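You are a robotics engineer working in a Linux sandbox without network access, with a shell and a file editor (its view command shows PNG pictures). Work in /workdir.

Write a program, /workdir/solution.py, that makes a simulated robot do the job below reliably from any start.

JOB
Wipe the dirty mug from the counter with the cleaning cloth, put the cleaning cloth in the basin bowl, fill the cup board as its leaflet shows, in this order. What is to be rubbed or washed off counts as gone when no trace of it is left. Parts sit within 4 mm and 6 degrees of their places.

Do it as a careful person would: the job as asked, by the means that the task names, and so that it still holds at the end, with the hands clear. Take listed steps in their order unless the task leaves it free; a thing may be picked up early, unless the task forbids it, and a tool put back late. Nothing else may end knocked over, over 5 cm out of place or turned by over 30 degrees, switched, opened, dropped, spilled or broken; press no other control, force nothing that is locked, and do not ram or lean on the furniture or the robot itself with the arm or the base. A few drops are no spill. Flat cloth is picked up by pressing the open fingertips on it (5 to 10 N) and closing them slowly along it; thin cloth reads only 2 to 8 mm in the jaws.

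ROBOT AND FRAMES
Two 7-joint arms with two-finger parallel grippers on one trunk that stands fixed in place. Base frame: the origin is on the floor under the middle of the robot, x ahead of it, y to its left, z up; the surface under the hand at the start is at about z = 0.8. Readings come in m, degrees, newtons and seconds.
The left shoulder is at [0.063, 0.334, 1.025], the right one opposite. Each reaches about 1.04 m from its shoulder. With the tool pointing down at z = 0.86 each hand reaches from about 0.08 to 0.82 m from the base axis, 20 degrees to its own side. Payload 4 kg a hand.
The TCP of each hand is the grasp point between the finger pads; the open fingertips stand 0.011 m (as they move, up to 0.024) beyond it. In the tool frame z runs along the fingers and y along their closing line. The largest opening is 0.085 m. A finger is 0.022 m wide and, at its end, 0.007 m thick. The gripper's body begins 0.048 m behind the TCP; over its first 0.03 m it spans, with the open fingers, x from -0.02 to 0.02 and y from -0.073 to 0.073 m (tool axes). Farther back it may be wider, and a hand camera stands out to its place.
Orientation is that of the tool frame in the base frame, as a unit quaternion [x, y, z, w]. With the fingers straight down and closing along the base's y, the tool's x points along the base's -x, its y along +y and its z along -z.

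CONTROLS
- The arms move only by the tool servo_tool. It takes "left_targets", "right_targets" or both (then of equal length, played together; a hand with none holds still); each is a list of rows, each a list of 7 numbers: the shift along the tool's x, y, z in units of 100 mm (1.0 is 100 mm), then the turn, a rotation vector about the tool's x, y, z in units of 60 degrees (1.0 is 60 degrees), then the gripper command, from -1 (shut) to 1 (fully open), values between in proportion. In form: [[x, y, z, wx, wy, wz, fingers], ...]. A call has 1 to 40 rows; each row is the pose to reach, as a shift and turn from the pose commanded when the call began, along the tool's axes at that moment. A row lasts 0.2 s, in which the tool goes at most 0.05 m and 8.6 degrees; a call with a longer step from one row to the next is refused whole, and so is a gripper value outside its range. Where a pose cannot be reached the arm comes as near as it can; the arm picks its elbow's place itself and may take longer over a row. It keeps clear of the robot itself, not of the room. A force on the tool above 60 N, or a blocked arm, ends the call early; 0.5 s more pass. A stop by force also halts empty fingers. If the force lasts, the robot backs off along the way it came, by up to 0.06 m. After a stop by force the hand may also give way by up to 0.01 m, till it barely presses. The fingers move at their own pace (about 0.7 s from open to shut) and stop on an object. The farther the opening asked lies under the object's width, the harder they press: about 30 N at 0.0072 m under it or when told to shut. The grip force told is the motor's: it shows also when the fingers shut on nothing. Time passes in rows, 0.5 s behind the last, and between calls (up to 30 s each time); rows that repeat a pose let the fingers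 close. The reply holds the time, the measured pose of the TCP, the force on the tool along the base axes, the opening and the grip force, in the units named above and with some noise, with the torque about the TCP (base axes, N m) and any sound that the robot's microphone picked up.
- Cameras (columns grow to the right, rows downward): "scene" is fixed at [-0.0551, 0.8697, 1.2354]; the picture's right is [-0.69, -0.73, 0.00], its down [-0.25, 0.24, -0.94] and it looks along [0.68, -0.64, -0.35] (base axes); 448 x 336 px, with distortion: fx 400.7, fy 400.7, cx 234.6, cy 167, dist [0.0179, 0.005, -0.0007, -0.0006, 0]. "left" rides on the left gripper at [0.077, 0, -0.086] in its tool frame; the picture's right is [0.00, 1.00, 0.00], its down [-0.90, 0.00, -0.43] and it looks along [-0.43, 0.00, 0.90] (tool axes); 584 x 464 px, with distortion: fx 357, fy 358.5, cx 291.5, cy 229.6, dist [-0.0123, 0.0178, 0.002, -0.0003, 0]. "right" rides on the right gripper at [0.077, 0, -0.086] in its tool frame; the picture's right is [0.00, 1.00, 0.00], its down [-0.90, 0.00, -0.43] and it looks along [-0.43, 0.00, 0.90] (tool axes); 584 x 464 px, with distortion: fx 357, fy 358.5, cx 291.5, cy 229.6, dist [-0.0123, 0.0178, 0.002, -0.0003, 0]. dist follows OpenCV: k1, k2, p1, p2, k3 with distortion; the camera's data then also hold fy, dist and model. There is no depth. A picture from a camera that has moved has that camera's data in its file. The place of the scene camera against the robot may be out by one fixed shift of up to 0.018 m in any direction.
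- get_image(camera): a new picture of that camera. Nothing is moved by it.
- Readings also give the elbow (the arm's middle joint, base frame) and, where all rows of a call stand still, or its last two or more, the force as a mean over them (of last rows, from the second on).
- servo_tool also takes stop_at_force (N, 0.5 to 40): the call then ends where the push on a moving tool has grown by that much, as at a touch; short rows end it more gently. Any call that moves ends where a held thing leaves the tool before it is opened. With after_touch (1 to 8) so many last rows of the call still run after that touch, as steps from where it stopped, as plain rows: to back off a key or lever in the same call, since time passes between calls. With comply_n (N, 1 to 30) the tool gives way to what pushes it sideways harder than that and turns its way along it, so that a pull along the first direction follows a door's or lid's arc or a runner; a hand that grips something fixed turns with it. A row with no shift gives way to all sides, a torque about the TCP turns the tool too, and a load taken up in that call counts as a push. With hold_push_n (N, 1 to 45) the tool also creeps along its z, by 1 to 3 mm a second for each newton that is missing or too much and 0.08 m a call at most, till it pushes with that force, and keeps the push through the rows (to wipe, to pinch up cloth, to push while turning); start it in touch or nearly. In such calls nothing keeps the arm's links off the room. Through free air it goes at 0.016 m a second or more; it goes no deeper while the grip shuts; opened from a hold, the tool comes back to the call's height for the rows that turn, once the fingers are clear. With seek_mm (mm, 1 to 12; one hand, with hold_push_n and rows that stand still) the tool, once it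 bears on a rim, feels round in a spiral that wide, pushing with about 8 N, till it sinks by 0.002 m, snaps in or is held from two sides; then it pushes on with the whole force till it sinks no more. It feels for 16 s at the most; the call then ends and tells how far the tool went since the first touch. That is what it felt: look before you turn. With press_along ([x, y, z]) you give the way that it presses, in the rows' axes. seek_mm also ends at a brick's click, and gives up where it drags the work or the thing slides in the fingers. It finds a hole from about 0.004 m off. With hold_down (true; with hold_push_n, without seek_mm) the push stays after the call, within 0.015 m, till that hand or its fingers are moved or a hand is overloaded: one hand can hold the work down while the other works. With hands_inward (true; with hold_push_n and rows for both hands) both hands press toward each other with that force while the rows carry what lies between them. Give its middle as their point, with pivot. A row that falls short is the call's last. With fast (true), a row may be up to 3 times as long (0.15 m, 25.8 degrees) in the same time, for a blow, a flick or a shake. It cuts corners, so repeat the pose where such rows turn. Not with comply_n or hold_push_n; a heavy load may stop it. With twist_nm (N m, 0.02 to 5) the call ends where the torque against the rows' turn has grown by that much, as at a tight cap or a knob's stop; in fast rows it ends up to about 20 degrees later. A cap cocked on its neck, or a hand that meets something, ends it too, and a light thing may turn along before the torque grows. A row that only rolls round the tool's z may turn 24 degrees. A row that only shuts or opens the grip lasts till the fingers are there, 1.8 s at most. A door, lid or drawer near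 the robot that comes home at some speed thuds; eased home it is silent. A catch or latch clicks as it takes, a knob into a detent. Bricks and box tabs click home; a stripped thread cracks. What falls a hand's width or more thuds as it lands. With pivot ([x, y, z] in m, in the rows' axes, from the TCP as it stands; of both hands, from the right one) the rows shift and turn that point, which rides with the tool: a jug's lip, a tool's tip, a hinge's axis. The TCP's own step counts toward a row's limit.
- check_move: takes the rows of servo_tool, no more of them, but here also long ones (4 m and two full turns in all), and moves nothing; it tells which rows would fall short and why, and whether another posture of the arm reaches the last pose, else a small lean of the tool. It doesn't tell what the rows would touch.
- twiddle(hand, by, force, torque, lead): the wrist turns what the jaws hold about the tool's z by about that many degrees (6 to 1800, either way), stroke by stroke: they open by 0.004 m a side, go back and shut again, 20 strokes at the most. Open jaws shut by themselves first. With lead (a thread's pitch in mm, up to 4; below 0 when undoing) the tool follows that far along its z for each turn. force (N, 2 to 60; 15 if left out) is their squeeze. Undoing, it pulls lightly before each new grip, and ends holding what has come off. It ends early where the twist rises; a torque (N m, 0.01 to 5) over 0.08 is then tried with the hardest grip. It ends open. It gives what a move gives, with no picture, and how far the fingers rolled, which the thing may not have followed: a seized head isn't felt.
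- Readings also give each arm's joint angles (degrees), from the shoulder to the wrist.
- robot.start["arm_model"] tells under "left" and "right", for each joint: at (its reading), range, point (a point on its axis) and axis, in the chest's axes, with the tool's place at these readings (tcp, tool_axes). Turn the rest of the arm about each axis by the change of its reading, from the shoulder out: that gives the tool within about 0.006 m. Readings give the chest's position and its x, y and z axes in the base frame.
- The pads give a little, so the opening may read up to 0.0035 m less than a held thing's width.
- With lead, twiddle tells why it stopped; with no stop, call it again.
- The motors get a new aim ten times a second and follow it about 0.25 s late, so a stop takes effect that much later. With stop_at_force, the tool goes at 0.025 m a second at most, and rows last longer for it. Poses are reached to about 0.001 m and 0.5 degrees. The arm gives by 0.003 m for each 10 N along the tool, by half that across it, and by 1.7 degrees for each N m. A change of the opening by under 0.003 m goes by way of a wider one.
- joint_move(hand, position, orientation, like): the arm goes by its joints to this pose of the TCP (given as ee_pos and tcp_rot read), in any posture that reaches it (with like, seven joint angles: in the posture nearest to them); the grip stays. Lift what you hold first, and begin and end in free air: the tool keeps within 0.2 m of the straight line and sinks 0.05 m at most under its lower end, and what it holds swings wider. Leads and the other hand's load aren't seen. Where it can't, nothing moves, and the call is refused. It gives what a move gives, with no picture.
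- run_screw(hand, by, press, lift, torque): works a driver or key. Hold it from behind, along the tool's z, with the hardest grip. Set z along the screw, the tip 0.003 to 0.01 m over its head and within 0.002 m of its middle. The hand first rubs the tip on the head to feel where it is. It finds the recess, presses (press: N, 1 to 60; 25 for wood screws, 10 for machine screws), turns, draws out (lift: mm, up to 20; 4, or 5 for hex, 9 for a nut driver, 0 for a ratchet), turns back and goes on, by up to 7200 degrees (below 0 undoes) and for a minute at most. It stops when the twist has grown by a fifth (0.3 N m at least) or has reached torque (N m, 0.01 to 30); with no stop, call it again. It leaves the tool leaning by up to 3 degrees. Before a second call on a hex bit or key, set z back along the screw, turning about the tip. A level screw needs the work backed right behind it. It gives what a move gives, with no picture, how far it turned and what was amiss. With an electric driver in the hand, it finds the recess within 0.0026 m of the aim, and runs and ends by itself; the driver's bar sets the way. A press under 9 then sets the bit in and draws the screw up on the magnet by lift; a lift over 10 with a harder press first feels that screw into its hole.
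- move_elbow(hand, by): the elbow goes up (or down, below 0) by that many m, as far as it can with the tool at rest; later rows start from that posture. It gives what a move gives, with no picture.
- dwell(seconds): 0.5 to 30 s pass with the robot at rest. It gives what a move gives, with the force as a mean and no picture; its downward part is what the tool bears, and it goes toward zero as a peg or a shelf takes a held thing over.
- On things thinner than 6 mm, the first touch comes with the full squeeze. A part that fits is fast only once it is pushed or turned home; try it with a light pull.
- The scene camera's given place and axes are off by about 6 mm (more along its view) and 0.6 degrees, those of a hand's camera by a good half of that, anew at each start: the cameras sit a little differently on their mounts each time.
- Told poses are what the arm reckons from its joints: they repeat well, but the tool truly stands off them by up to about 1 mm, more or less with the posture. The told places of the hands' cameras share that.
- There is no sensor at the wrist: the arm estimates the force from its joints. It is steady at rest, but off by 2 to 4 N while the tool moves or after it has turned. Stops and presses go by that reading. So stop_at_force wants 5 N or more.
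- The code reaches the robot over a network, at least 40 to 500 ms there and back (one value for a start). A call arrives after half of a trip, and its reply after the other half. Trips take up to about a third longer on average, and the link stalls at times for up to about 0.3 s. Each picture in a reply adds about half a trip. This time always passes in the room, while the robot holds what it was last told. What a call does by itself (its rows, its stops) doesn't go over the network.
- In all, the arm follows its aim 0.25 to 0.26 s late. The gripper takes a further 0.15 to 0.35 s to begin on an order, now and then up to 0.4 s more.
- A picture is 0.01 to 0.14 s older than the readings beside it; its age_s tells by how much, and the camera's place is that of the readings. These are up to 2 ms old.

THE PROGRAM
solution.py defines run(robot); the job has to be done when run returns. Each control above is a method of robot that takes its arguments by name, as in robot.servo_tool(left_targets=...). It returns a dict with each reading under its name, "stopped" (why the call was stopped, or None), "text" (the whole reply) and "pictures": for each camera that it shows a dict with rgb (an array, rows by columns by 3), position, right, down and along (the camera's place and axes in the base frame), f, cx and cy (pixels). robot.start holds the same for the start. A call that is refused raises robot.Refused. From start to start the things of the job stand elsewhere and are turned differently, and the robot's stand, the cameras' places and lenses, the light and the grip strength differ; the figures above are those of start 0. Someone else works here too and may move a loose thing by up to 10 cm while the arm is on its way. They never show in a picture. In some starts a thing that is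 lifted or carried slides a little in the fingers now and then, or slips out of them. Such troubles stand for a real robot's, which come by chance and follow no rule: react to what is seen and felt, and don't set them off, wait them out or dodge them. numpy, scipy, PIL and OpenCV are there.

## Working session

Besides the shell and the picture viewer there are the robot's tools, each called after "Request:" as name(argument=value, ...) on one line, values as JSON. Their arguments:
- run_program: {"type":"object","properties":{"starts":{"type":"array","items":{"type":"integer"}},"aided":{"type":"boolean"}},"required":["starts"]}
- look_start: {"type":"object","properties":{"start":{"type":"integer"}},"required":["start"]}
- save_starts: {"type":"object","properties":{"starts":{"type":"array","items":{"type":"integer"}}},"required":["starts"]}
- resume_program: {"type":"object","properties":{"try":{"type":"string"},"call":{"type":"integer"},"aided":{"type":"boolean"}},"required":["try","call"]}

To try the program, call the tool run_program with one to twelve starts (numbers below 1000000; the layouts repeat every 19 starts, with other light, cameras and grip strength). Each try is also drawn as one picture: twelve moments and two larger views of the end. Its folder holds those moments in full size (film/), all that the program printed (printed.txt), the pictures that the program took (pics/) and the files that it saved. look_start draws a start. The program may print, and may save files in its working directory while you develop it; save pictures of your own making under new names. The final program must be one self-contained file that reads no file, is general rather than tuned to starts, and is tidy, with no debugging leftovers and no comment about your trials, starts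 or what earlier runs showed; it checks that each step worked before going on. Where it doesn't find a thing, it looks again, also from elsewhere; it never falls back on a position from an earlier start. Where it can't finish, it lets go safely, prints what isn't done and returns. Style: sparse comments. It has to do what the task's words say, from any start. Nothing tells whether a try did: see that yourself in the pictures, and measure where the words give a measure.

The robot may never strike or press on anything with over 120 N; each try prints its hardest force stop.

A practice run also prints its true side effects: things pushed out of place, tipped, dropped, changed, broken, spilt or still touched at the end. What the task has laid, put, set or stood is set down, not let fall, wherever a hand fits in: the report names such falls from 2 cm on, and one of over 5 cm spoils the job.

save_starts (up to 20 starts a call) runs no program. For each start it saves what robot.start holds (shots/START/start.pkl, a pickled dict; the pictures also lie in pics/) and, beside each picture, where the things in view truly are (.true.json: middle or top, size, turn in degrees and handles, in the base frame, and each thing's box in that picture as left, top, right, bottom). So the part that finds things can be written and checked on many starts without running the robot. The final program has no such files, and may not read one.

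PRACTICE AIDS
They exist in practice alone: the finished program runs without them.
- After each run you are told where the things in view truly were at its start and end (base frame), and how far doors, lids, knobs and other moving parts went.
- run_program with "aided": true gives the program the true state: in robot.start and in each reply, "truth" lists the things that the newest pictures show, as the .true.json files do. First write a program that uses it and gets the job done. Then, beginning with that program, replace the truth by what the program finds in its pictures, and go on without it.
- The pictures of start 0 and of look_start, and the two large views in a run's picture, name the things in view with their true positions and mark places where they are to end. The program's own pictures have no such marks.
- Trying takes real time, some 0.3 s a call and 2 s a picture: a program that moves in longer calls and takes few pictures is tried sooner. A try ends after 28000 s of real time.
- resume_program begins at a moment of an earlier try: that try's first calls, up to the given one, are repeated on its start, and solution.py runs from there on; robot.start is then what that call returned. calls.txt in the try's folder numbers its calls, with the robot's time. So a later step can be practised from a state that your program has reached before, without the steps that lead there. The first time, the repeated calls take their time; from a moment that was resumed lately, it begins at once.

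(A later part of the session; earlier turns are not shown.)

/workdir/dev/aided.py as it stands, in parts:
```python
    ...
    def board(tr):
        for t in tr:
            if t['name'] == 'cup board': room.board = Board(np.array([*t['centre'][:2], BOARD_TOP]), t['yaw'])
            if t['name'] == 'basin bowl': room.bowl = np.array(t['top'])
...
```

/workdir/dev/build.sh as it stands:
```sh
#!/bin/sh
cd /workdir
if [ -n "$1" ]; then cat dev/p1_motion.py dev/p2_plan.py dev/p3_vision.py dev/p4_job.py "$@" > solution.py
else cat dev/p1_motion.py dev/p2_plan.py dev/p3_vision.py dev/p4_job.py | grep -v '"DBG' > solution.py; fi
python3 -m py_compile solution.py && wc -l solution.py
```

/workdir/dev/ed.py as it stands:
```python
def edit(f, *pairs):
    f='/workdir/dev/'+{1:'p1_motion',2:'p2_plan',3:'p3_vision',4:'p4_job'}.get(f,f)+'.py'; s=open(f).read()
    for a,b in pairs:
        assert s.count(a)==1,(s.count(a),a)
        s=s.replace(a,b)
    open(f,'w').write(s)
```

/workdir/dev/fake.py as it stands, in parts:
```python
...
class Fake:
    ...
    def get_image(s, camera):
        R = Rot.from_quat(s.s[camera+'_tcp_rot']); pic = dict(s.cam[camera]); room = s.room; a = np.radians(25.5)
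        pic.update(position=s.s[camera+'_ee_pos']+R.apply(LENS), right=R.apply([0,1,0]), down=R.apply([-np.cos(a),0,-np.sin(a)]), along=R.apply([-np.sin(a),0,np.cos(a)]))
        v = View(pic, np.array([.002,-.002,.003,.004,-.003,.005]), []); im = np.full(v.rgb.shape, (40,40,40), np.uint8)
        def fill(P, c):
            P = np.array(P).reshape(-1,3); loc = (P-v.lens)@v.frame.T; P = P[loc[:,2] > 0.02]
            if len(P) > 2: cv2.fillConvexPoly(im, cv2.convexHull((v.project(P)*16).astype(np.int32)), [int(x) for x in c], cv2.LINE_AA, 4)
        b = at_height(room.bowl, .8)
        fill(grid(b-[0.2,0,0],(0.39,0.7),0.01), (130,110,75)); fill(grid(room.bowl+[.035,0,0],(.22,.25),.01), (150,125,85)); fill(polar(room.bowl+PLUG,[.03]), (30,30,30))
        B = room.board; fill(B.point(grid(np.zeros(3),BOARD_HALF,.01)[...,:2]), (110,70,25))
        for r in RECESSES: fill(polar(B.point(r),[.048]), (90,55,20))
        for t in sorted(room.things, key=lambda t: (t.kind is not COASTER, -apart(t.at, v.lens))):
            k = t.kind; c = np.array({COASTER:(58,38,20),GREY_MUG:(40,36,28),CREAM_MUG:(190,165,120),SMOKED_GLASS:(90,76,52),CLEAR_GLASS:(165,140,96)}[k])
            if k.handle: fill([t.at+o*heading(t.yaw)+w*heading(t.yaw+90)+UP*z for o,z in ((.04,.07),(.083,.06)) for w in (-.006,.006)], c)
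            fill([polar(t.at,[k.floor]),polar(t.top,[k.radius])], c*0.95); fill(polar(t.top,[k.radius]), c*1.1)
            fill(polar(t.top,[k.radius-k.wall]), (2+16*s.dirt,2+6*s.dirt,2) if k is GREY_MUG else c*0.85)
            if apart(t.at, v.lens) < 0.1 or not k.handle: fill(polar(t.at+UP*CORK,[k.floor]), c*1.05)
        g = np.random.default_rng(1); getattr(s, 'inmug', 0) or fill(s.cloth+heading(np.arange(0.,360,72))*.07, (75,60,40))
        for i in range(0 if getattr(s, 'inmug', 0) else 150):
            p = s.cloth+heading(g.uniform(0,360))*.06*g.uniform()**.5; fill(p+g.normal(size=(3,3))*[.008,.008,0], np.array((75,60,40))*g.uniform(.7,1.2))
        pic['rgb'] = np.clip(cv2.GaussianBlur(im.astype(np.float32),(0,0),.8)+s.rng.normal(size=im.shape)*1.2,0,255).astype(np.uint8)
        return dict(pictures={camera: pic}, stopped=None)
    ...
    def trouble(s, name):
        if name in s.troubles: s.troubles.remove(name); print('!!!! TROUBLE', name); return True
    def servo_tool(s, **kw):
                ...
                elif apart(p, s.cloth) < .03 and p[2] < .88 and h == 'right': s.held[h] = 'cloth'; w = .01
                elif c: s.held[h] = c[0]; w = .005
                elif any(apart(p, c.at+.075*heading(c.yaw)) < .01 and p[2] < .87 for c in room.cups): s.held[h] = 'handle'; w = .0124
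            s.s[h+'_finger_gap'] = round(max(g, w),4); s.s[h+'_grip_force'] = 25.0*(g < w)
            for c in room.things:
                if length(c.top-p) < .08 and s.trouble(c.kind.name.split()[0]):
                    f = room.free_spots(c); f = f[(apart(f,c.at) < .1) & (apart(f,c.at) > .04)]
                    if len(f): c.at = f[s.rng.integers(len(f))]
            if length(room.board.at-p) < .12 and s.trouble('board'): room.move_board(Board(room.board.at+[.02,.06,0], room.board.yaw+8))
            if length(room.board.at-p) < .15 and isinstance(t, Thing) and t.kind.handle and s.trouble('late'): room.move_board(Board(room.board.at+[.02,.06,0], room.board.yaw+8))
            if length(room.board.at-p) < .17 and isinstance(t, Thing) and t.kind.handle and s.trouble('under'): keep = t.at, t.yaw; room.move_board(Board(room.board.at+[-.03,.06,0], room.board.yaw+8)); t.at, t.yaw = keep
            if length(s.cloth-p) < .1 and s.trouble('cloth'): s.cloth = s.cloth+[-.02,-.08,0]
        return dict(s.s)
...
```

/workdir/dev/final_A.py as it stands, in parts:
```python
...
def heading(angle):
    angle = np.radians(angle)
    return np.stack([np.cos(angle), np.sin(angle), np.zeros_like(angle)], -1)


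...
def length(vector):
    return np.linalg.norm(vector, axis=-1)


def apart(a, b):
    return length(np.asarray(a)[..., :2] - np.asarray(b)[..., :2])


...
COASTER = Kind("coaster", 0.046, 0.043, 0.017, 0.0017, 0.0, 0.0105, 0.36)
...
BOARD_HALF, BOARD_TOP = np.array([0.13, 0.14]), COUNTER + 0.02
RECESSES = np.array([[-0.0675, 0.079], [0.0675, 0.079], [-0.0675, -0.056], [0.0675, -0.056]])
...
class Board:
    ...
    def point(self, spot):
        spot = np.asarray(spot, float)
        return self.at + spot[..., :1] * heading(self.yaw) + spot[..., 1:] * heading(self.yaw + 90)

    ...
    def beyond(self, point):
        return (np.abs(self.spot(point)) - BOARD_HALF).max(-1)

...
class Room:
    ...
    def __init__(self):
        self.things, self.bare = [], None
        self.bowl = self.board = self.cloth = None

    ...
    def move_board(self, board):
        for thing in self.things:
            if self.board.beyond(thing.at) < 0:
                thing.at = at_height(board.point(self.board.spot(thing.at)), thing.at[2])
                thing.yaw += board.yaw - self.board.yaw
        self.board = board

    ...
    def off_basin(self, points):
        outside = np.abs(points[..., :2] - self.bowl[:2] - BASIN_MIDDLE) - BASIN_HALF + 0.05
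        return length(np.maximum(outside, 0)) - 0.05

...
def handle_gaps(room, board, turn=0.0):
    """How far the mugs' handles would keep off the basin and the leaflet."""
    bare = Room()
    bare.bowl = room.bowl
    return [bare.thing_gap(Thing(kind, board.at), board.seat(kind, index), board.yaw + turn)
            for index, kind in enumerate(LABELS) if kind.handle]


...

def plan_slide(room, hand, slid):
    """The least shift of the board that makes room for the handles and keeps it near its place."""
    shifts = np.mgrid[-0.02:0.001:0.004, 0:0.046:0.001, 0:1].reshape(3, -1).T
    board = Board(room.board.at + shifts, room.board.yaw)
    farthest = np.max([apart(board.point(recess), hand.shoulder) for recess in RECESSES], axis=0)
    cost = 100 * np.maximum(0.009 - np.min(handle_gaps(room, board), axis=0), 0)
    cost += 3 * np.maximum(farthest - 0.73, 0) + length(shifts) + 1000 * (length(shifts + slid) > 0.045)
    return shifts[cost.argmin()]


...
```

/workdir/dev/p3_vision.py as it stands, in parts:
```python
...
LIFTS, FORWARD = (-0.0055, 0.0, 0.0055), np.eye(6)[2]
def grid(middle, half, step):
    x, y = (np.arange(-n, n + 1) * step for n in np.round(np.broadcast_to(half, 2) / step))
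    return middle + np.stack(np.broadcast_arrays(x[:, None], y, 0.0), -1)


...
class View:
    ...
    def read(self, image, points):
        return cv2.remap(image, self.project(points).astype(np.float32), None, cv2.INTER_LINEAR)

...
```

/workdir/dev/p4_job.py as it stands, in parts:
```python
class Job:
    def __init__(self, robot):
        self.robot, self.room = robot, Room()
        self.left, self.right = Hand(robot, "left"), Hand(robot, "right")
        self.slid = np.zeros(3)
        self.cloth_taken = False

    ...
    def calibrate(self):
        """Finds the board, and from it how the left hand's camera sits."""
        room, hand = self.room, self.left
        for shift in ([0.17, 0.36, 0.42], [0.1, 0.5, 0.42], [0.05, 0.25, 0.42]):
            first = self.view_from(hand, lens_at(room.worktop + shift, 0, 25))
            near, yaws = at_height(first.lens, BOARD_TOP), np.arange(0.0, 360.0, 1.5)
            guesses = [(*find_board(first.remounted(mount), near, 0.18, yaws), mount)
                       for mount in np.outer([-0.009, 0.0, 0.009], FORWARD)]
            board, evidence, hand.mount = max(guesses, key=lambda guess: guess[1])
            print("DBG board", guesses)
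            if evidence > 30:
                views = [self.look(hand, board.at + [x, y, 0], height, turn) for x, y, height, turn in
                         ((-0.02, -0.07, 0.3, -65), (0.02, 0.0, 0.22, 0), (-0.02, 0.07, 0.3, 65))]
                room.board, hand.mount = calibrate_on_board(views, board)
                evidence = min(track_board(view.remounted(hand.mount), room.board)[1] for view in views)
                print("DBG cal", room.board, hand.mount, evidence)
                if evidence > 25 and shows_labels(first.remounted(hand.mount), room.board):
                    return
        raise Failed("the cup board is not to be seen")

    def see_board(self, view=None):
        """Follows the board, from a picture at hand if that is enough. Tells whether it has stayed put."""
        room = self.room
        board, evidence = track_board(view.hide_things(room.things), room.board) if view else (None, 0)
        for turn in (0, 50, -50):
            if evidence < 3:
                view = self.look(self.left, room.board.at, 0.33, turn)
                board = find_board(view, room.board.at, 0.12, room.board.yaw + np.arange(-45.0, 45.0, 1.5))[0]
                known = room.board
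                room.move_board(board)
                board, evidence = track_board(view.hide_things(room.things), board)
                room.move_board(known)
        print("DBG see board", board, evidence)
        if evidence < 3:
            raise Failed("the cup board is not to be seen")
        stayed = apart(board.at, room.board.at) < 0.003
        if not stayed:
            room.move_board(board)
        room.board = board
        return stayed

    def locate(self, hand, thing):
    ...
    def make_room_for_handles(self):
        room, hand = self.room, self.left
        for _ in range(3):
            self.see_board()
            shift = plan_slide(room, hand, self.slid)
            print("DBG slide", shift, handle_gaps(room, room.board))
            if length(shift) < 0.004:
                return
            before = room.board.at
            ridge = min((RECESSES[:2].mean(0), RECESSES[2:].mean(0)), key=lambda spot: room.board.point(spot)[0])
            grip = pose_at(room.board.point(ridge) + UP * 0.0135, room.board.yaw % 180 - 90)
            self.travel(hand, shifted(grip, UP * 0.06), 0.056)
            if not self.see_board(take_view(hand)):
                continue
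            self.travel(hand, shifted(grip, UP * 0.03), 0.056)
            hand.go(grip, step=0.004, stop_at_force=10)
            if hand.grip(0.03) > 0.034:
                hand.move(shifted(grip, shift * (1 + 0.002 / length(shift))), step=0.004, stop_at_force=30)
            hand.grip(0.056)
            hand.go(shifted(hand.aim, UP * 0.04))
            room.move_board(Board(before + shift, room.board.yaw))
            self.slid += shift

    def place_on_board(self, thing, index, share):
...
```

View /tmp/t.png

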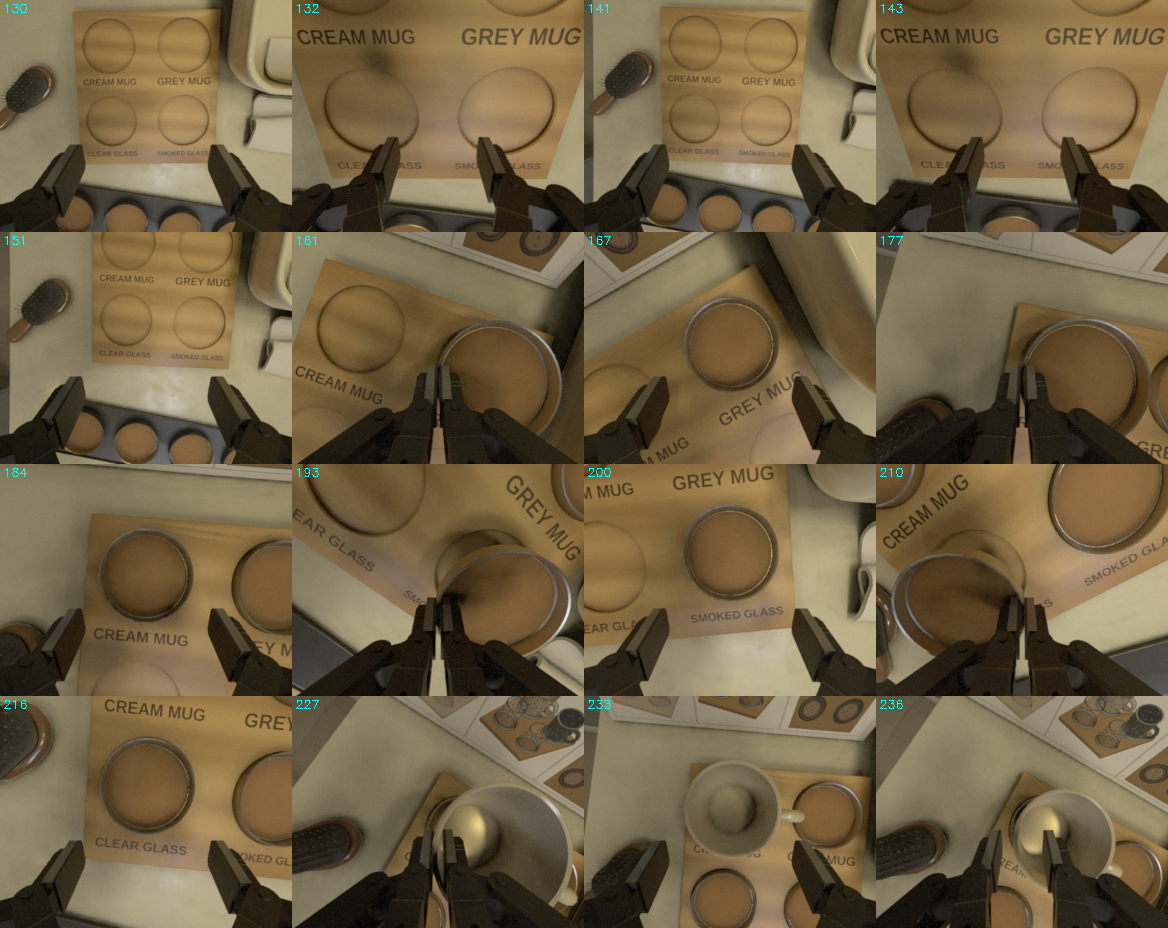

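```bash
cd /workdir; python3 - <<'E'
exec(open('/workdir/dev/ed.py').read())
edit(4,('np.outer([-0.009, 0.0, 0.009], FORWARD)','np.linspace(-0.014 * FORWARD, 0.014 * FORWARD, 5)'),
('''        self.slid = np.zeros(3)
''',''),
('''room.board):
                    return
''','''room.board):
                    room.board_place = room.board.at
                    return
'''),
('''        stayed = apart(board.at, room.board.at) < 0.003
        if not stayed:
            room.move_board(board)
        room.board = board
        return stayed
''','''        moved = apart(board.at, room.board.at)
        if moved > 0.003:
            room.move_board(board)
        if moved > 0.015:
            room.board_place = board.at
        room.board = board
        return moved <= 0.003
'''),
('''        for _ in range(3):
            self.see_board()
            shift = plan_slide(room, hand, self.slid)
''','''        for _ in range(5):
            self.see_board()
            shift = plan_slide(room, hand)
'''),
('''            before = room.board.at
''',''),
('''Board(before + shift, room.board.yaw))
            self.slid += shift
''','''Board(room.board.at + shift, room.board.yaw))
'''))
edit(2,('def plan_slide(room, hand, slid):','def plan_slide(room, hand):'),
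('1000 * (length(shifts + slid) > 0.045)','1000 * (apart(board.at, room.board_place) > 0.045)'),
('self.bowl = self.board = self.cloth = None','self.bowl = self.board = self.board_place = self.cloth = None'))
E
cat dev/layouts.py dev/stress.py
(python3 dev/resurvey.py '017*' 0 2 '[0,0.016]' > /tmp/c0.txt 2>&1 & python3 dev/resurvey.py '017*' 1 2 '[0,0.016]' > /tmp/c1.txt 2>&1; wait); cat /tmp/c0.txt /tmp/c1.txt | cut -c10-
```

```text
exec(open('/workdir/dev/lib.py').read())
import json
class _S:
    def __init__(s,n): s.start=pickle.load(open(f'/workdir/shots/{n}/start.pkl','rb'))
def layout(n):
    T={}
    for f in glob.glob(f'/workdir/shots/{n}/pics/*.true.json'):
        for t in json.load(open(f))['things']: T[t['name'], tuple(t.get('centre', ()))] = t
    p={'truth':list(T.values())}; room=Room(); room.things=things(p); room.bowl=np.array(named(p,'basin bowl')['top']) if named(p,'basin bowl') else np.array(named(p,'towel')['centre'])+[0.198,0.014,-0.013]
    b=named(p,'cup board'); room.board=Board(np.array([*b['centre'][:2],BOARD_TOP]),b['yaw'])
    C=sorted([t.at for t in room.things if t.kind is COASTER and t.at[2]>0.802],key=lambda a:a[1]); tray=Board((C[0]+C[-1])/2,bearing(C[-1]-C[0])); t={'size':[0.465,0.125]}
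    g=grid(room.worktop,(0.26,0.7),0.015).reshape(-1,3)
    room.bare=g[(g[:,0]<room.bowl[0]-TOWEL-0.05)&(g[:,0]>room.bowl[0]-0.59+0.05)&(g[:,1]>room.bowl[1]-0.6)&((np.abs(tray.spot(g))-np.array(t['size'][:2])/2).max(1)>0.055)&(g[:,1]<room.bowl[1]+0.2)]
    r=_S(n); return room,Hand(r,'left'),Hand(r,'right')
exec(open('/workdir/dev/layouts.py').read())
bare=pickle.load(open('/workdir/dev/bare.pkl','rb'))
def apply(room,t,p):
    at,t.yaw=carried(t,p.take,p.put); room.stand(t,at)
def disturb(room,t,rng):
    for _ in range(200):
        at=t.at+heading(rng.uniform(0,360))*rng.uniform(0.03,0.1); yaw=t.yaw+rng.uniform(-20,20)
        if room.thing_gap(t,at,yaw)>0.004 and apart(room.bare,at).min()<0.012 and room.board.beyond(at)>0.06:
            t.at,t.yaw=at,yaw; return True
def sim(n,seed):
    rng=np.random.default_rng(seed*100+n)
    room,L,R=layout(n); room.bare=bare[n]; out=[]
    for t in room.cups: t.at=t.at+rng.normal(size=3)*[.002,.002,0]; t.yaw+=rng.normal()*2
    mug=next(t for t in room.things if t.kind is GREY_MUG)
    if seed: 
        t=mug if seed%2 else room.cups[rng.integers(4)]
        out.append(('moved '+t.kind.name) if disturb(room,t,rng) else 'unmoved')
    for limit in (1.5,12,12,12):
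        c=wiping_cost(room,L,R,mug,mug.at,mug.yaw)
        if c<limit: out.append(f'wipe{c:.1f}'); break
        p=plan_wiping_place(room,L,R,mug)
        if p: apply(room,mug,p); out.append(f'W{p.hand.name[0]}{p.cost:.1f}')
        else:
            cup=min((c for c in room.cups if c is not mug),key=lambda c:apart(c.at,L.shoulder)); p=plan_aside(room,L,R,cup)
            if p is None: out.append('NOASIDE '+cup.kind.name); break
            a=cup.at; apply(room,cup,p); out.append(f'ASIDE {cup.kind.name} {apart(a,cup.at):.2f}')
    else: out.append('NOROOM')
    room.move_board(Board(room.board.at+plan_slide(room,L,np.zeros(3)),room.board.yaw))
    th = sorted(room.things, key=lambda thing: (thing.kind is not COASTER, not thing.kind.handle, -thing.at[1]))
    rec = sorted(range(4), key=lambda index: -room.board.point(RECESSES[index])[0])+[LABELS.index(c.kind) for c in th[4:]]
    for t,i in zip(th,rec):
        if t.kind is COASTER and seed: room.stand(t,room.board.seat(t.kind,i)); continue
        for k in range(3):
            p=plan_leg(room,L,R,t,room.board.seat(t.kind,i),yaw_on_board(room,t))
            if p is None: out.append('NONE '+t.kind.name); room.stand(t,room.board.seat(t.kind,i)); break
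            h=p.route[:,2].max()-p.take[2]+t.at[2]-COUNTER
            apply(room,t,p); out.append(f"{p.hand.name[0]}{p.cost:.1f}/t{p.take[4]:.0f}"+('HIGH' if h>0.07 else ''))
            if room.board.beyond(t.at)<0: break
    print(n,seed,*out,flush=True)
for seed in eval(sys.argv[2]):
    for n in eval(sys.argv[1]): sim(n,seed)
1000 0 mounts 1 -2 board [0.646 0.382] -83.2 [0.139, 0.009, 0.009, 0.01] things off 0 bare 388 37
1000 0.016 mounts 16 16 board [0.646 0.382] -83.2 [0.139, 0.009, 0.009, 0.01] things off 0 bare 387 38
1002 0 mounts -11 -2 board [0.683 0.38 ] -86.9 [0.078, 0.009, 0.009, 0.01] things off 0 bare 389 38
1002 0.016 mounts 16 16 board [0.683 0.38 ] -86.9 [0.078, 0.009, 0.009, 0.01] things off 2 bare 389 38
1004 0 mounts 7 4 board [0.701 0.369] -82.5 [0.093, 0.008, 0.008, 0.01] things off 0 bare 345 37
1004 0.016 mounts 16 14 board [0.701 0.369] -82.5 [0.093, 0.008, 0.008, 0.01] things off 3 bare 349 39
1006 0 mounts 5 4 board [0.624 0.373] -88.7 [0.09, 0.008, 0.009, 0.009] things off 0 bare 400 57
1006 0.016 mounts 16 16 board [0.624 0.373] -88.6 [0.09, 0.008, 0.009, 0.009] things off 2 bare 401 45
1008 0 mounts -3 0 board [0.757 0.372] -85.9 [0.061, 0.009, 0.009, 0.01] things off 0 bare 422 47
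1008 0.016 mounts 16 14 board [0.757 0.372] -85.9 [0.061, 0.009, 0.009, 0.01] things off 0 bare 428 45
1010 0 mounts -1 -6 board [0.587 0.432] 92.7 [0.1, 0.011, 0.014, 0.011] things off 0 bare 401 53
1010 0.016 mounts 16 16 board [0.587 0.432] 92.7 [0.099, 0.011, 0.014, 0.011] things off 2 bare 401 45
1001 0 mounts 4 0 board [0.699 0.443] -93.3 [0.114, 0.01, 0.013, 0.012] things off 0 bare 433 37
1001 0.016 mounts 16 14 board [0.699 0.443] -93.3 [0.114, 0.01, 0.013, 0.012] things off 1 bare 432 37
1003 0 mounts -11 2 board [0.666 0.379] -90.8 [0.056, 0.01, 0.009, 0.01] things off 0 bare 428 36
1003 0.016 mounts 16 16 board [0.666 0.379] -90.8 [0.056, 0.01, 0.009, 0.01] things off 2 bare 438 38
1005 0 mounts -2 -4 board [0.62  0.324] -86.9 [0.104, 0.008, 0.008, 0.009] things off 0 bare 408 38
1005 0.016 mounts 16 16 board [0.62  0.324] -86.9 [0.104, 0.008, 0.008, 0.009] things off 2 bare 408 39
1007 0 mounts -6 -6 board [0.614 0.405] -90.6 [0.07, 0.007, 0.007, 0.011] things off 0 bare 413 51
1007 0.016 mounts 16 16 board [0.614 0.405] -90.6 [0.069, 0.007, 0.007, 0.011] things off 1 bare 413 47
1009 0 mounts -5 2 board [0.651 0.28 ] -87.3 [0.081, 0.009, 0.008, 0.009] things off 0 bare 417 48
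1009 0.016 mounts 16 16 board [0.651 0.28 ] -87.3 [0.081, 0.009, 0.008, 0.01] things off 2 bare 419 41
1011 0 mounts -3 4 board [0.721 0.27 ] -87.1 [0.109, 0.009, 0.01, 0.01] things off 0 bare 419 49
1011 0.016 mounts 16 14 board [0.721 0.27 ] -87.1 [0.108, 0.009, 0.01, 0.01] things off 4 bare 425 48
```

```bash
cd /workdir; python3 - <<'E'
exec(open('/workdir/dev/ed.py').read())
edit('stress',('''    room.move_board(Board(room.board.at+plan_slide(room,L,np.zeros(3)),room.board.yaw))
''','''    if seed>=100:
        for _ in range(500):
            d=heading(rng.uniform(0,360))*rng.uniform(0.04,0.1); B=Board(room.board.at+d,room.board.yaw+rng.uniform(-3,3)); P=B.point(grid(np.zeros(3),BOARD_HALF,0.01)[...,:2])
            if room.off_basin(P).min()>-0.025 and P[...,0].max()<room.bowl[0]+0.02 and min(B.beyond(t.at) for t in room.things)>0.065: room.board=B; out.append(f'board{d[:2].round(2)}'); break
    room.board_place=room.board.at
    for _ in range(5):
        s=plan_slide(room,L)
        if length(s)<0.004: break
        room.move_board(Board(room.board.at+s,room.board.yaw)); out.append(f'S{(1000*s[:2]).round()}')
    out.append(f'gap{1000*min(handle_gaps(room,room.board)):.0f}')
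'''),('    if seed: \n','    if 0<seed<100: \n'),('if t.kind is COASTER and seed:','if t.kind is COASTER and 0<seed<100:'))
E
(timeout 560 python3 dev/stress.py "range(19)" "[100,102]" > /tmp/c0.txt 2>&1 & timeout 560 python3 dev/stress.py "range(19)" "[101,103]" > /tmp/c1.txt 2>&1; wait); cat /tmp/c0.txt /tmp/c1.txt | sed 's/\/t0//g; s/W.*wipe[0-9.]*//'
```

```text
0 100  board[0.02 0.08] gap63 l0.2 l0.1 l0.0 l0.0 l0.4 l2.6/t8 l0.9 l2.2/t27
1 100  board[-0.03  0.09] S[-20.   0.] S[-20.   0.] gap75 l0.6 l0.9/t8 l0.0 l0.0 l0.9/t8 r2.9 l0.5 r2.0 l0.0 r2.1 l0.1
2 100  board[-0.01  0.05] gap38 l0.1 l0.1 l0.0 l0.0 l1.3 r2.8 l0.4 l1.8/t27 r2.0 l0.0
3 100  board[0.06 0.03] gap61 l0.0 l0.2 l0.1 l0.0 l0.7 l0.3 l1.7/t20HIGH r2.3 l0.3HIGH
4 100  board[0.01 0.1 ] S[-20.   0.] gap37 l0.9/t8 l1.0/t8 l0.0 l0.0 l0.8 r3.2 l0.9 r2.1 l0.1 r2.1 l0.1
5 100  board[0.07 0.  ] S[-16.  35.] gap9 l0.5 l0.4 l0.0 l0.0 l1.1 l0.4 l1.4/t20 r2.0 l0.0
6 100  board[-0.06  0.02] gap12 l0.1 l0.0 l0.0 l0.0 l0.3 l2.4/t14 r2.0 l0.0 r2.0 l0.0
7 100  board[-0.01  0.07] S[-20.   0.] S[-8.  0.] gap44 l0.6 l1.0/t8 l0.0 l0.0 l0.8 r2.9 l0.5 l1.4/t20 l1.5/t20
8 100  board[0.01 0.08] gap21 l0.0 l0.2 l0.1 l0.2 l0.7 l0.6 l0.1 r2.0 l0.0
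9 100  board[0.06 0.08] S[-20.   0.] S[-20.   0.] S[-4.  0.] gap23 l1.1/t14 l1.1/t14 l0.0 l0.0 l1.8 l1.3/t14 r2.1 l0.1 r2.2 l0.2
10 100  board[0.05 0.04] S[-16.   0.] gap12 l0.5 l0.3 l0.0 l0.0 l0.9 r2.8 l0.4 l2.3/t27 r2.1 l0.1
11 100  board[ 0.05 -0.01] S[-16.  28.] gap10 l0.4 l0.4 l0.0 l0.0 l1.2 r2.8 l0.5 l2.1/t27 l1.0/t14
12 100  board[ 0.05 -0.01] S[-16.  31.] gap9 l0.4 l0.7 l0.0 l0.0 l1.2 r2.9 l0.5 l1.4/t20 l2.3/t27
13 100  board[0.06 0.02] S[-20.   2.] S[-20.   0.] S[-4.  0.] gap9 l1.2/t14 l1.0/t14 l0.0 l0.0 l1.5/t14 r3.2 l1.0 l0.8 l2.4/t27
14 100  board[-0.04 -0.  ] S[ 0. 32.] gap10 l0.0 l0.1 l0.0 l0.0 l0.3 l1.9/t8 l1.4/t20 l1.4/t20
15 100  board[-0.02  0.08] gap52 l0.2 l0.1 l0.0 l0.0 l0.5 r2.7 l0.4 l2.2/t27 l1.6/t20
16 100  board[0.02 0.04] S[-16.   0.] gap16 l0.9/t8 l0.9/t8 l0.0 l0.0 l0.9/t8 r3.2 l0.8 l2.0/t27 r2.1 l0.1
17 100  board[-0.02  0.04] gap21 l0.0 l0.0 l0.0 l0.0 l1.2 r2.8 l0.4 r2.0 l0.0 r2.0 l0.0
18 100  board[-0.04  0.08] gap51 l0.1 l0.2 l0.0 l0.0 l0.3 l0.7 l1.3/t14 l1.8/t27
0 102  board[ 0.07 -0.01] S[ 0. 17.] gap10 l0.3 l0.7 l0.0 l0.0 l0.5 r2.8 l0.4 l0.8 l2.1/t27
1 102  board[-0.04  0.02] S[-16.  15.] gap9 l0.7/t8 l0.9/t8 l0.0 l0.0 l0.9/t8 r3.0 l0.7 r2.0 l0.0 r2.1 l0.1
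2 102  board[0.02 0.06] gap25 l0.3 l0.3 l0.0 l0.0 l1.4 r2.8 l0.4 l1.8/t27 r2.0 l0.0
3 102  board[-0.04  0.03] gap131 l0.0 l0.1 l0.1 l0.0 l0.8 l0.3 l1.8/t20 r2.0 l0.0HIGH
4 102  board[-0.07  0.06] gap34 l0.1 l0.1 l0.0 l0.0 l0.3 r2.7 l0.3 r2.0 l0.0 r2.0 l0.0
5 102  board[0.04 0.04] gap19 l0.3 l0.3 l0.0 l0.0 l0.9 l0.4 l1.4/t20 r2.0 l0.0
6 102  board[-0.04 -0.01] S[ 0. 32.] gap9 l0.2 l0.1 l0.0 l0.0 l0.3 l2.5/t20 r2.0 l0.0 r2.0 l0.0
7 102  board[-0.03  0.03] S[0. 6.] gap10 l0.6 l0.9/t8 l0.0 l0.0 l0.7 r2.9 l0.6 l1.4/t20 l1.6/t20
8 102  board[0.   0.07] gap30 l0.0 l0.1 l0.1 l0.2 l0.7 l0.7 l0.1 r2.0 l0.0
9 102  board[0.02 0.05] S[-20.   0.] S[-4.  0.] gap20 l0.9/t8 l0.8/t8 l0.0 l0.0 l1.0 l0.9 r2.1 l0.1 r2.0 l0.0
10 102  board[0.02 0.08] gap24 l0.4 l0.2 l0.0 l0.0 l0.8 r2.8 l0.4 l2.3/t27 r2.1 l0.0
11 102  board[0.03 0.09] gap18 l0.4 l1.0 l0.0 l0.0 l1.6 r2.8 l0.6 l2.0/t27 l1.0/t8
12 102  board[0.03 0.08] gap10 l0.5 l0.8 l0.0 l0.0 l1.3 r2.9 l0.5 l1.4/t20 l2.3/t27
13 102  board[-0.05  0.06] gap54 l0.6 l0.1 l0.0 l0.0 l0.5 l2.3/t14 l0.9 l2.4/t27
14 102  board[0.04 0.02] S[-20.   0.] S[-16.   9.] gap9 l0.3 l0.7 l0.0 l0.0 l0.7 l2.2/t8 l1.4/t20 l1.4/t20
15 102  board[ 0.04 -0.01] S[-20.  39.] gap10 l0.3 l0.8 l0.0 l0.0 l0.9 r2.8 l0.5 l2.1/t27 l1.6/t20
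16 102  board[0.02 0.04] S[-20.   0.] S[-4.  0.] gap22 l0.8/t8 l0.8/t8 l0.0 l0.0 l0.9 r3.2 l0.8 l1.9/t27 r2.1 l0.1
17 102  board[0.06 0.01] S[ 0. 20.] gap10 l0.4 l0.4 l0.0 l0.0 l1.2 r2.8 l0.5 r2.0 l0.0 r2.0 l0.0
18 102  board[-0.06  0.05] gap24 l0.1 l0.2 l0.0 l0.0 l0.3 l0.7 l1.7/t20 l1.4/t14
0 101  board[0.06 0.03] gap23 l0.5 l0.2 l0.0 l0.0 l0.5 r2.8 l0.4 l1.0/t8 l2.2/t27
1 101  board[0.05 0.01] S[-20.  26.] S[-12.   2.] gap9 l3.8/t27 l4.0/t27 l0.1 l0.0 l2.0/t27 r4.7 l2.2/t27 r2.2 l0.2 r2.3 l0.3
2 101  board[-0.07  0.01] S[-4.  2.] gap9 l0.0 l0.0 l0.0 l0.0 l0.9 l2.1 l1.9/t27 r2.0 l0.0
3 101  board[0.   0.05] gap118 l0.0 l0.1 l0.1 l0.0 l0.7 l0.3 l1.7/t20 r2.2 l0.2HIGH
4 101  board[ 0.05 -0.01] S[-20.  40.] gap-4 l1.9/t14 l1.8/t14 l0.1 l0.0 l1.6/t20 r4.2 l1.9/t20HIGH r2.2 l0.2 r2.2 l0.2
5 101  board[-0.03  0.07] gap46 l0.0 l0.0 l0.0 l0.0 l0.9 l0.4 l1.4/t20 r2.0 l0.0
6 101  board[-0.01  0.09] gap55 l0.6 l0.1 l0.0 l0.0 l0.4 l2.5/t20 r2.0 l0.0 r2.0 l0.0
7 101  board[-0.03  0.07] S[-4.  0.] gap42 l0.5 l1.0/t8 l0.0 l0.0 l0.8 r2.8 l0.6 l1.4/t20 l1.5/t20
8 101  board[0.04 0.07] S[-20.   0.] S[-8.  0.] gap11 l0.0 l0.2 l0.1 l0.2 l0.7 l0.7 l0.1 r2.0 l0.0
9 101  board[-0.01  0.04] gap10 l0.9/t8 l0.8/t8 l0.0 l0.0 l1.0 l0.9 r2.1 l0.1 r2.0 l0.0
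10 101  board[0.02 0.06] gap29 l0.3 l0.2 l0.0 l0.0 l0.8 r2.8 l0.4 l2.3/t27 r2.0 l0.0
11 101  board[-0.03  0.06] gap50 l0.0 l0.1 l0.0 l0.0 l1.2 r2.8 l0.5 l2.1/t27 l1.1/t14
12 101  board[0.05 0.03] S[-20.   0.] gap13 l0.4 l0.4 l0.0 l0.0 l1.1 r2.9 l0.5 l1.4/t20 l2.2/t27
13 101  board[0.04 0.03] S[-20.   0.] S[-20.   0.] S[-4.  0.] gap18 l1.0/t14 l0.6 l0.0 l0.0 l1.1 r2.8 l0.6 l0.9 l2.4/t27
14 101  board[0.03 0.07] S[-20.   0.] S[-12.   0.] gap12 l0.4 l0.7/t8 l0.0 l0.0 l0.7 l2.1 l1.4/t20 l1.4/t20
15 101  board[-0.07  0.04] gap23 l0.0 l0.1 l0.0 l0.0 l0.2 l2.0 l2.2/t27 l1.6/t20
16 101  board[ 0.06 -0.  ] S[-20.  28.] S[-8.  6.] gap9 l1.2/t14 l1.4/t14 l0.0 l0.1 l1.4/t14 r3.9 l1.5/t14 l1.9/t27 r2.2 l0.2
17 101  board[0.   0.09] gap69 l0.0 l0.1 l0.0 l0.0 l1.2 r2.8 l0.4 r2.0 l0.0 r2.0 l0.0
18 101  board[-0.04  0.05] gap27 l0.1 l0.2 l0.0 l0.0 l0.3 l0.8 l1.8/t27 l1.4/t20
0 103  board[0.07 0.01] gap12 l0.2 l0.6 l0.0 l0.0 l0.5 l0.7 l0.9 l2.1/t27
1 103  board[0.02 0.09] S[-20.   0.] S[-20.   0.] S[-4.  0.] gap64 l1.2/t14 l1.5/t14 l0.0 l0.0 l1.6/t14 r3.9 l1.5/t14 r2.1 l0.1 r2.2 l0.2
2 103  board[-0.07 -0.02] S[-20.  21.] gap9 l0.0 l0.0 l0.0 l0.0 l0.5 l1.7 l1.9/t27 r2.0 l0.0
3 103  board[-0.05  0.04] gap142 l0.0 l0.1 l0.1 l0.0 l0.7 l0.3 l1.6/t20 r2.0 l0.0HIGH
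4 103  board[-0.01  0.04] S[-4.  0.] gap17 l0.9/t8 l0.6 l0.0 l0.0 l0.5 r3.1 l0.8 r2.0 l0.0 r2.0 l0.0
5 103  board[0.03 0.07] gap30 l0.2 l0.3 l0.0 l0.0 l0.9 l0.4 l1.4/t20 r2.0 l0.0
6 103  board[0.03 0.08] S[-20.   3.] gap36 l1.1/t8 l0.3 l0.0 l0.0 l0.4 l3.0/t27 r2.1 l0.1 r2.0 l0.0
7 103  board[-0.03  0.04] gap23 l0.6 l0.8/t8 l0.0 l0.0 l0.6 r2.9 l0.6 l1.4/t20 l1.5/t20
8 103  board[-0.01  0.05] gap34 l0.0 l0.1 l0.1 l0.2 l0.7 l0.6 l0.1 r2.0 l0.0
9 103  board[0.02 0.06] S[-20.   0.] S[-4.  0.] gap35 l1.0/t14 l0.9/t8 l0.0 l0.0 l1.2 l1.0 r2.1 l0.1 r2.1 l0.0
10 103  board[-0.02  0.09] gap62 l0.1 l0.1 l0.0 l0.0 l0.4 r2.8 l0.3 l2.4/t27 r2.0 l0.0
11 103  board[-0.07  0.05] gap45 l0.0 l0.0 l0.0 l0.0 l0.9 l2.0 l2.0/t27 l1.1/t14
12 103  board[0.02 0.04] gap22 l0.2 l0.3 l0.0 l0.0 l1.1 r2.8 l0.4 l1.4/t20 l2.2/t27
13 103  board[ 0.05 -0.03] S[-8. 44.] gap5 l2.1/t14 l1.2/t14 l0.1 l0.1 l1.9/t20 r3.8 l1.5/t14HIGH l1.1/t8 l2.4/t27
14 103  board[-0.02  0.08] gap29 l0.2 l0.4 l0.0 l0.0 l0.4 l2.0/t8 l1.5/t20 l1.4/t20
15 103  board[-0.02  0.09] gap49 l0.1 l0.3 l0.0 l0.0 l0.5 r2.7 l0.4 l2.2/t27 l1.6/t20
16 103  board[0.05 0.06] S[-20.   0.] S[-20.   0.] S[-4.  0.] gap37 l0.9/t8 l1.1/t8 l0.0 l0.0 l1.0/t8 r3.2 l0.8 l2.0/t27 r2.1 l0.1
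17 103  board[-0.03  0.09] gap73 l0.0 l0.0 l0.0 l0.0 l1.2 r2.7 l0.4 r2.0 l0.0 r2.0 l0.0
18 103  board[-0.04  0.03] S[0. 6.] gap10 l0.1 l0.2 l0.0 l0.0 l0.3 l0.7 l1.8/t20 l1.3/t14
```

```bash
cd /workdir; dev/build.sh; cp solution.py dev/final_B.py; (python3 dev/fake.py 14:board,slip4,late > /tmp/c0.txt 2>&1 & python3 dev/fake.py 1:board,cream > /tmp/c1.txt 2>&1; wait); cat /tmp/c0.txt /tmp/c1.txt | grep -v released; awk 'length>120' solution.py; python3 -m pyflakes solution.py 2>&1 | head
```

```text
1345 solution.py
===== 14:board,slip4,late
!!!! TROUBLE board
Trouble: the cup board is not to be seen
Trouble: the cup board is not to be seen
Trouble: the cup board is not to be seen
Giving up, as the cup board is not to be seen. Not done: look over the counter; wipe the dirty mug; put the cleaning cloth in the basin bowl; fill the cup board; take the hands clear.
END time 249 dirt 1.0 cloth False board 0.063 off [np.float64(639.1), np.float64(426.7), np.float64(510.7), np.float64(277.0), np.float64(217.6), np.float64(808.6), np.float64(203.9), np.float64(669.4)] left over ['slip4', 'late']
===== 1:board,cream
!!!! TROUBLE board
Trouble: the cup board is not to be seen
Trouble: the cup board is not to be seen
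Trouble: the cup board is not to be seen
Giving up, as the cup board is not to be seen. Not done: look over the counter; wipe the dirty mug; put the cleaning cloth in the basin bowl; fill the cup board; take the hands clear.
END time 259 dirt 1.0 cloth False board 0.063 off [np.float64(597.8), np.float64(328.8), np.float64(448.2), np.float64(272.0), np.float64(239.7), np.float64(807.6), np.float64(213.9), np.float64(683.3)] left over ['cream']
python3.13: No module named pyflakes
```

```bash
cd /workdir; python3 - <<'E'
exec(open('/workdir/dev/ed.py').read())
edit('fake',('''        for t in sorted(room.things, key=lambda t: (t.kind is not COASTER, -apart''','''        for r in RECESSES:
            for u in np.arange(-.04,.04,.009): fill(B.point(r+grid(np.array([u,-.0625,0]),(.002,.005),.001)[...,:2]), (30,20,10))
        for t in sorted(room.things, key=lambda t: (t.kind is not COASTER, -apart'''),
("if length(room.board.at-p) < .12 and s.trouble('board')","if length(room.board.at-p) < .12 and s.dirt < 1 and s.trouble('board')"))
E
(python3 dev/fake.py 14:board,slip4,late > /tmp/c0.txt 2>&1 & python3 dev/fake.py 1:board,cream > /tmp/c1.txt 2>&1; wait); cat /tmp/c0.txt /tmp/c1.txt | grep -v released
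```

```text
===== 14:board,slip4,late
!!!! TROUBLE slip4
Trouble: the cleaning cloth is not in the fingers
!!!! TROUBLE board
!!!! TROUBLE late
Done.
END time 632 dirt 0 cloth True board 0.121 off [np.float64(1.1), np.float64(1.3), np.float64(0.1), np.float64(0.3), np.float64(1.4), np.float64(1.1), np.float64(0.3), np.float64(0.3)] left over []
===== 1:board,cream
!!!! TROUBLE cream
!!!! TROUBLE board
Done.
END time 649 dirt 0 cloth True board 0.065 off [np.float64(0.9), np.float64(1.1), np.float64(0.1), np.float64(0.6), np.float64(1.1), np.float64(1.1), np.float64(0.5), np.float64(0.7)] left over []
```

```bash
cd /workdir; python3 -c "print([(n,n%19) for n in (1012,1013,1014,1015,1016,1017,1018,1021,1023,1027,1030,1035)])"
```

```text
[(1012, 5), (1013, 6), (1014, 7), (1015, 8), (1016, 9), (1017, 10), (1018, 11), (1021, 14), (1023, 16), (1027, 1), (1030, 4), (1035, 9)]
```

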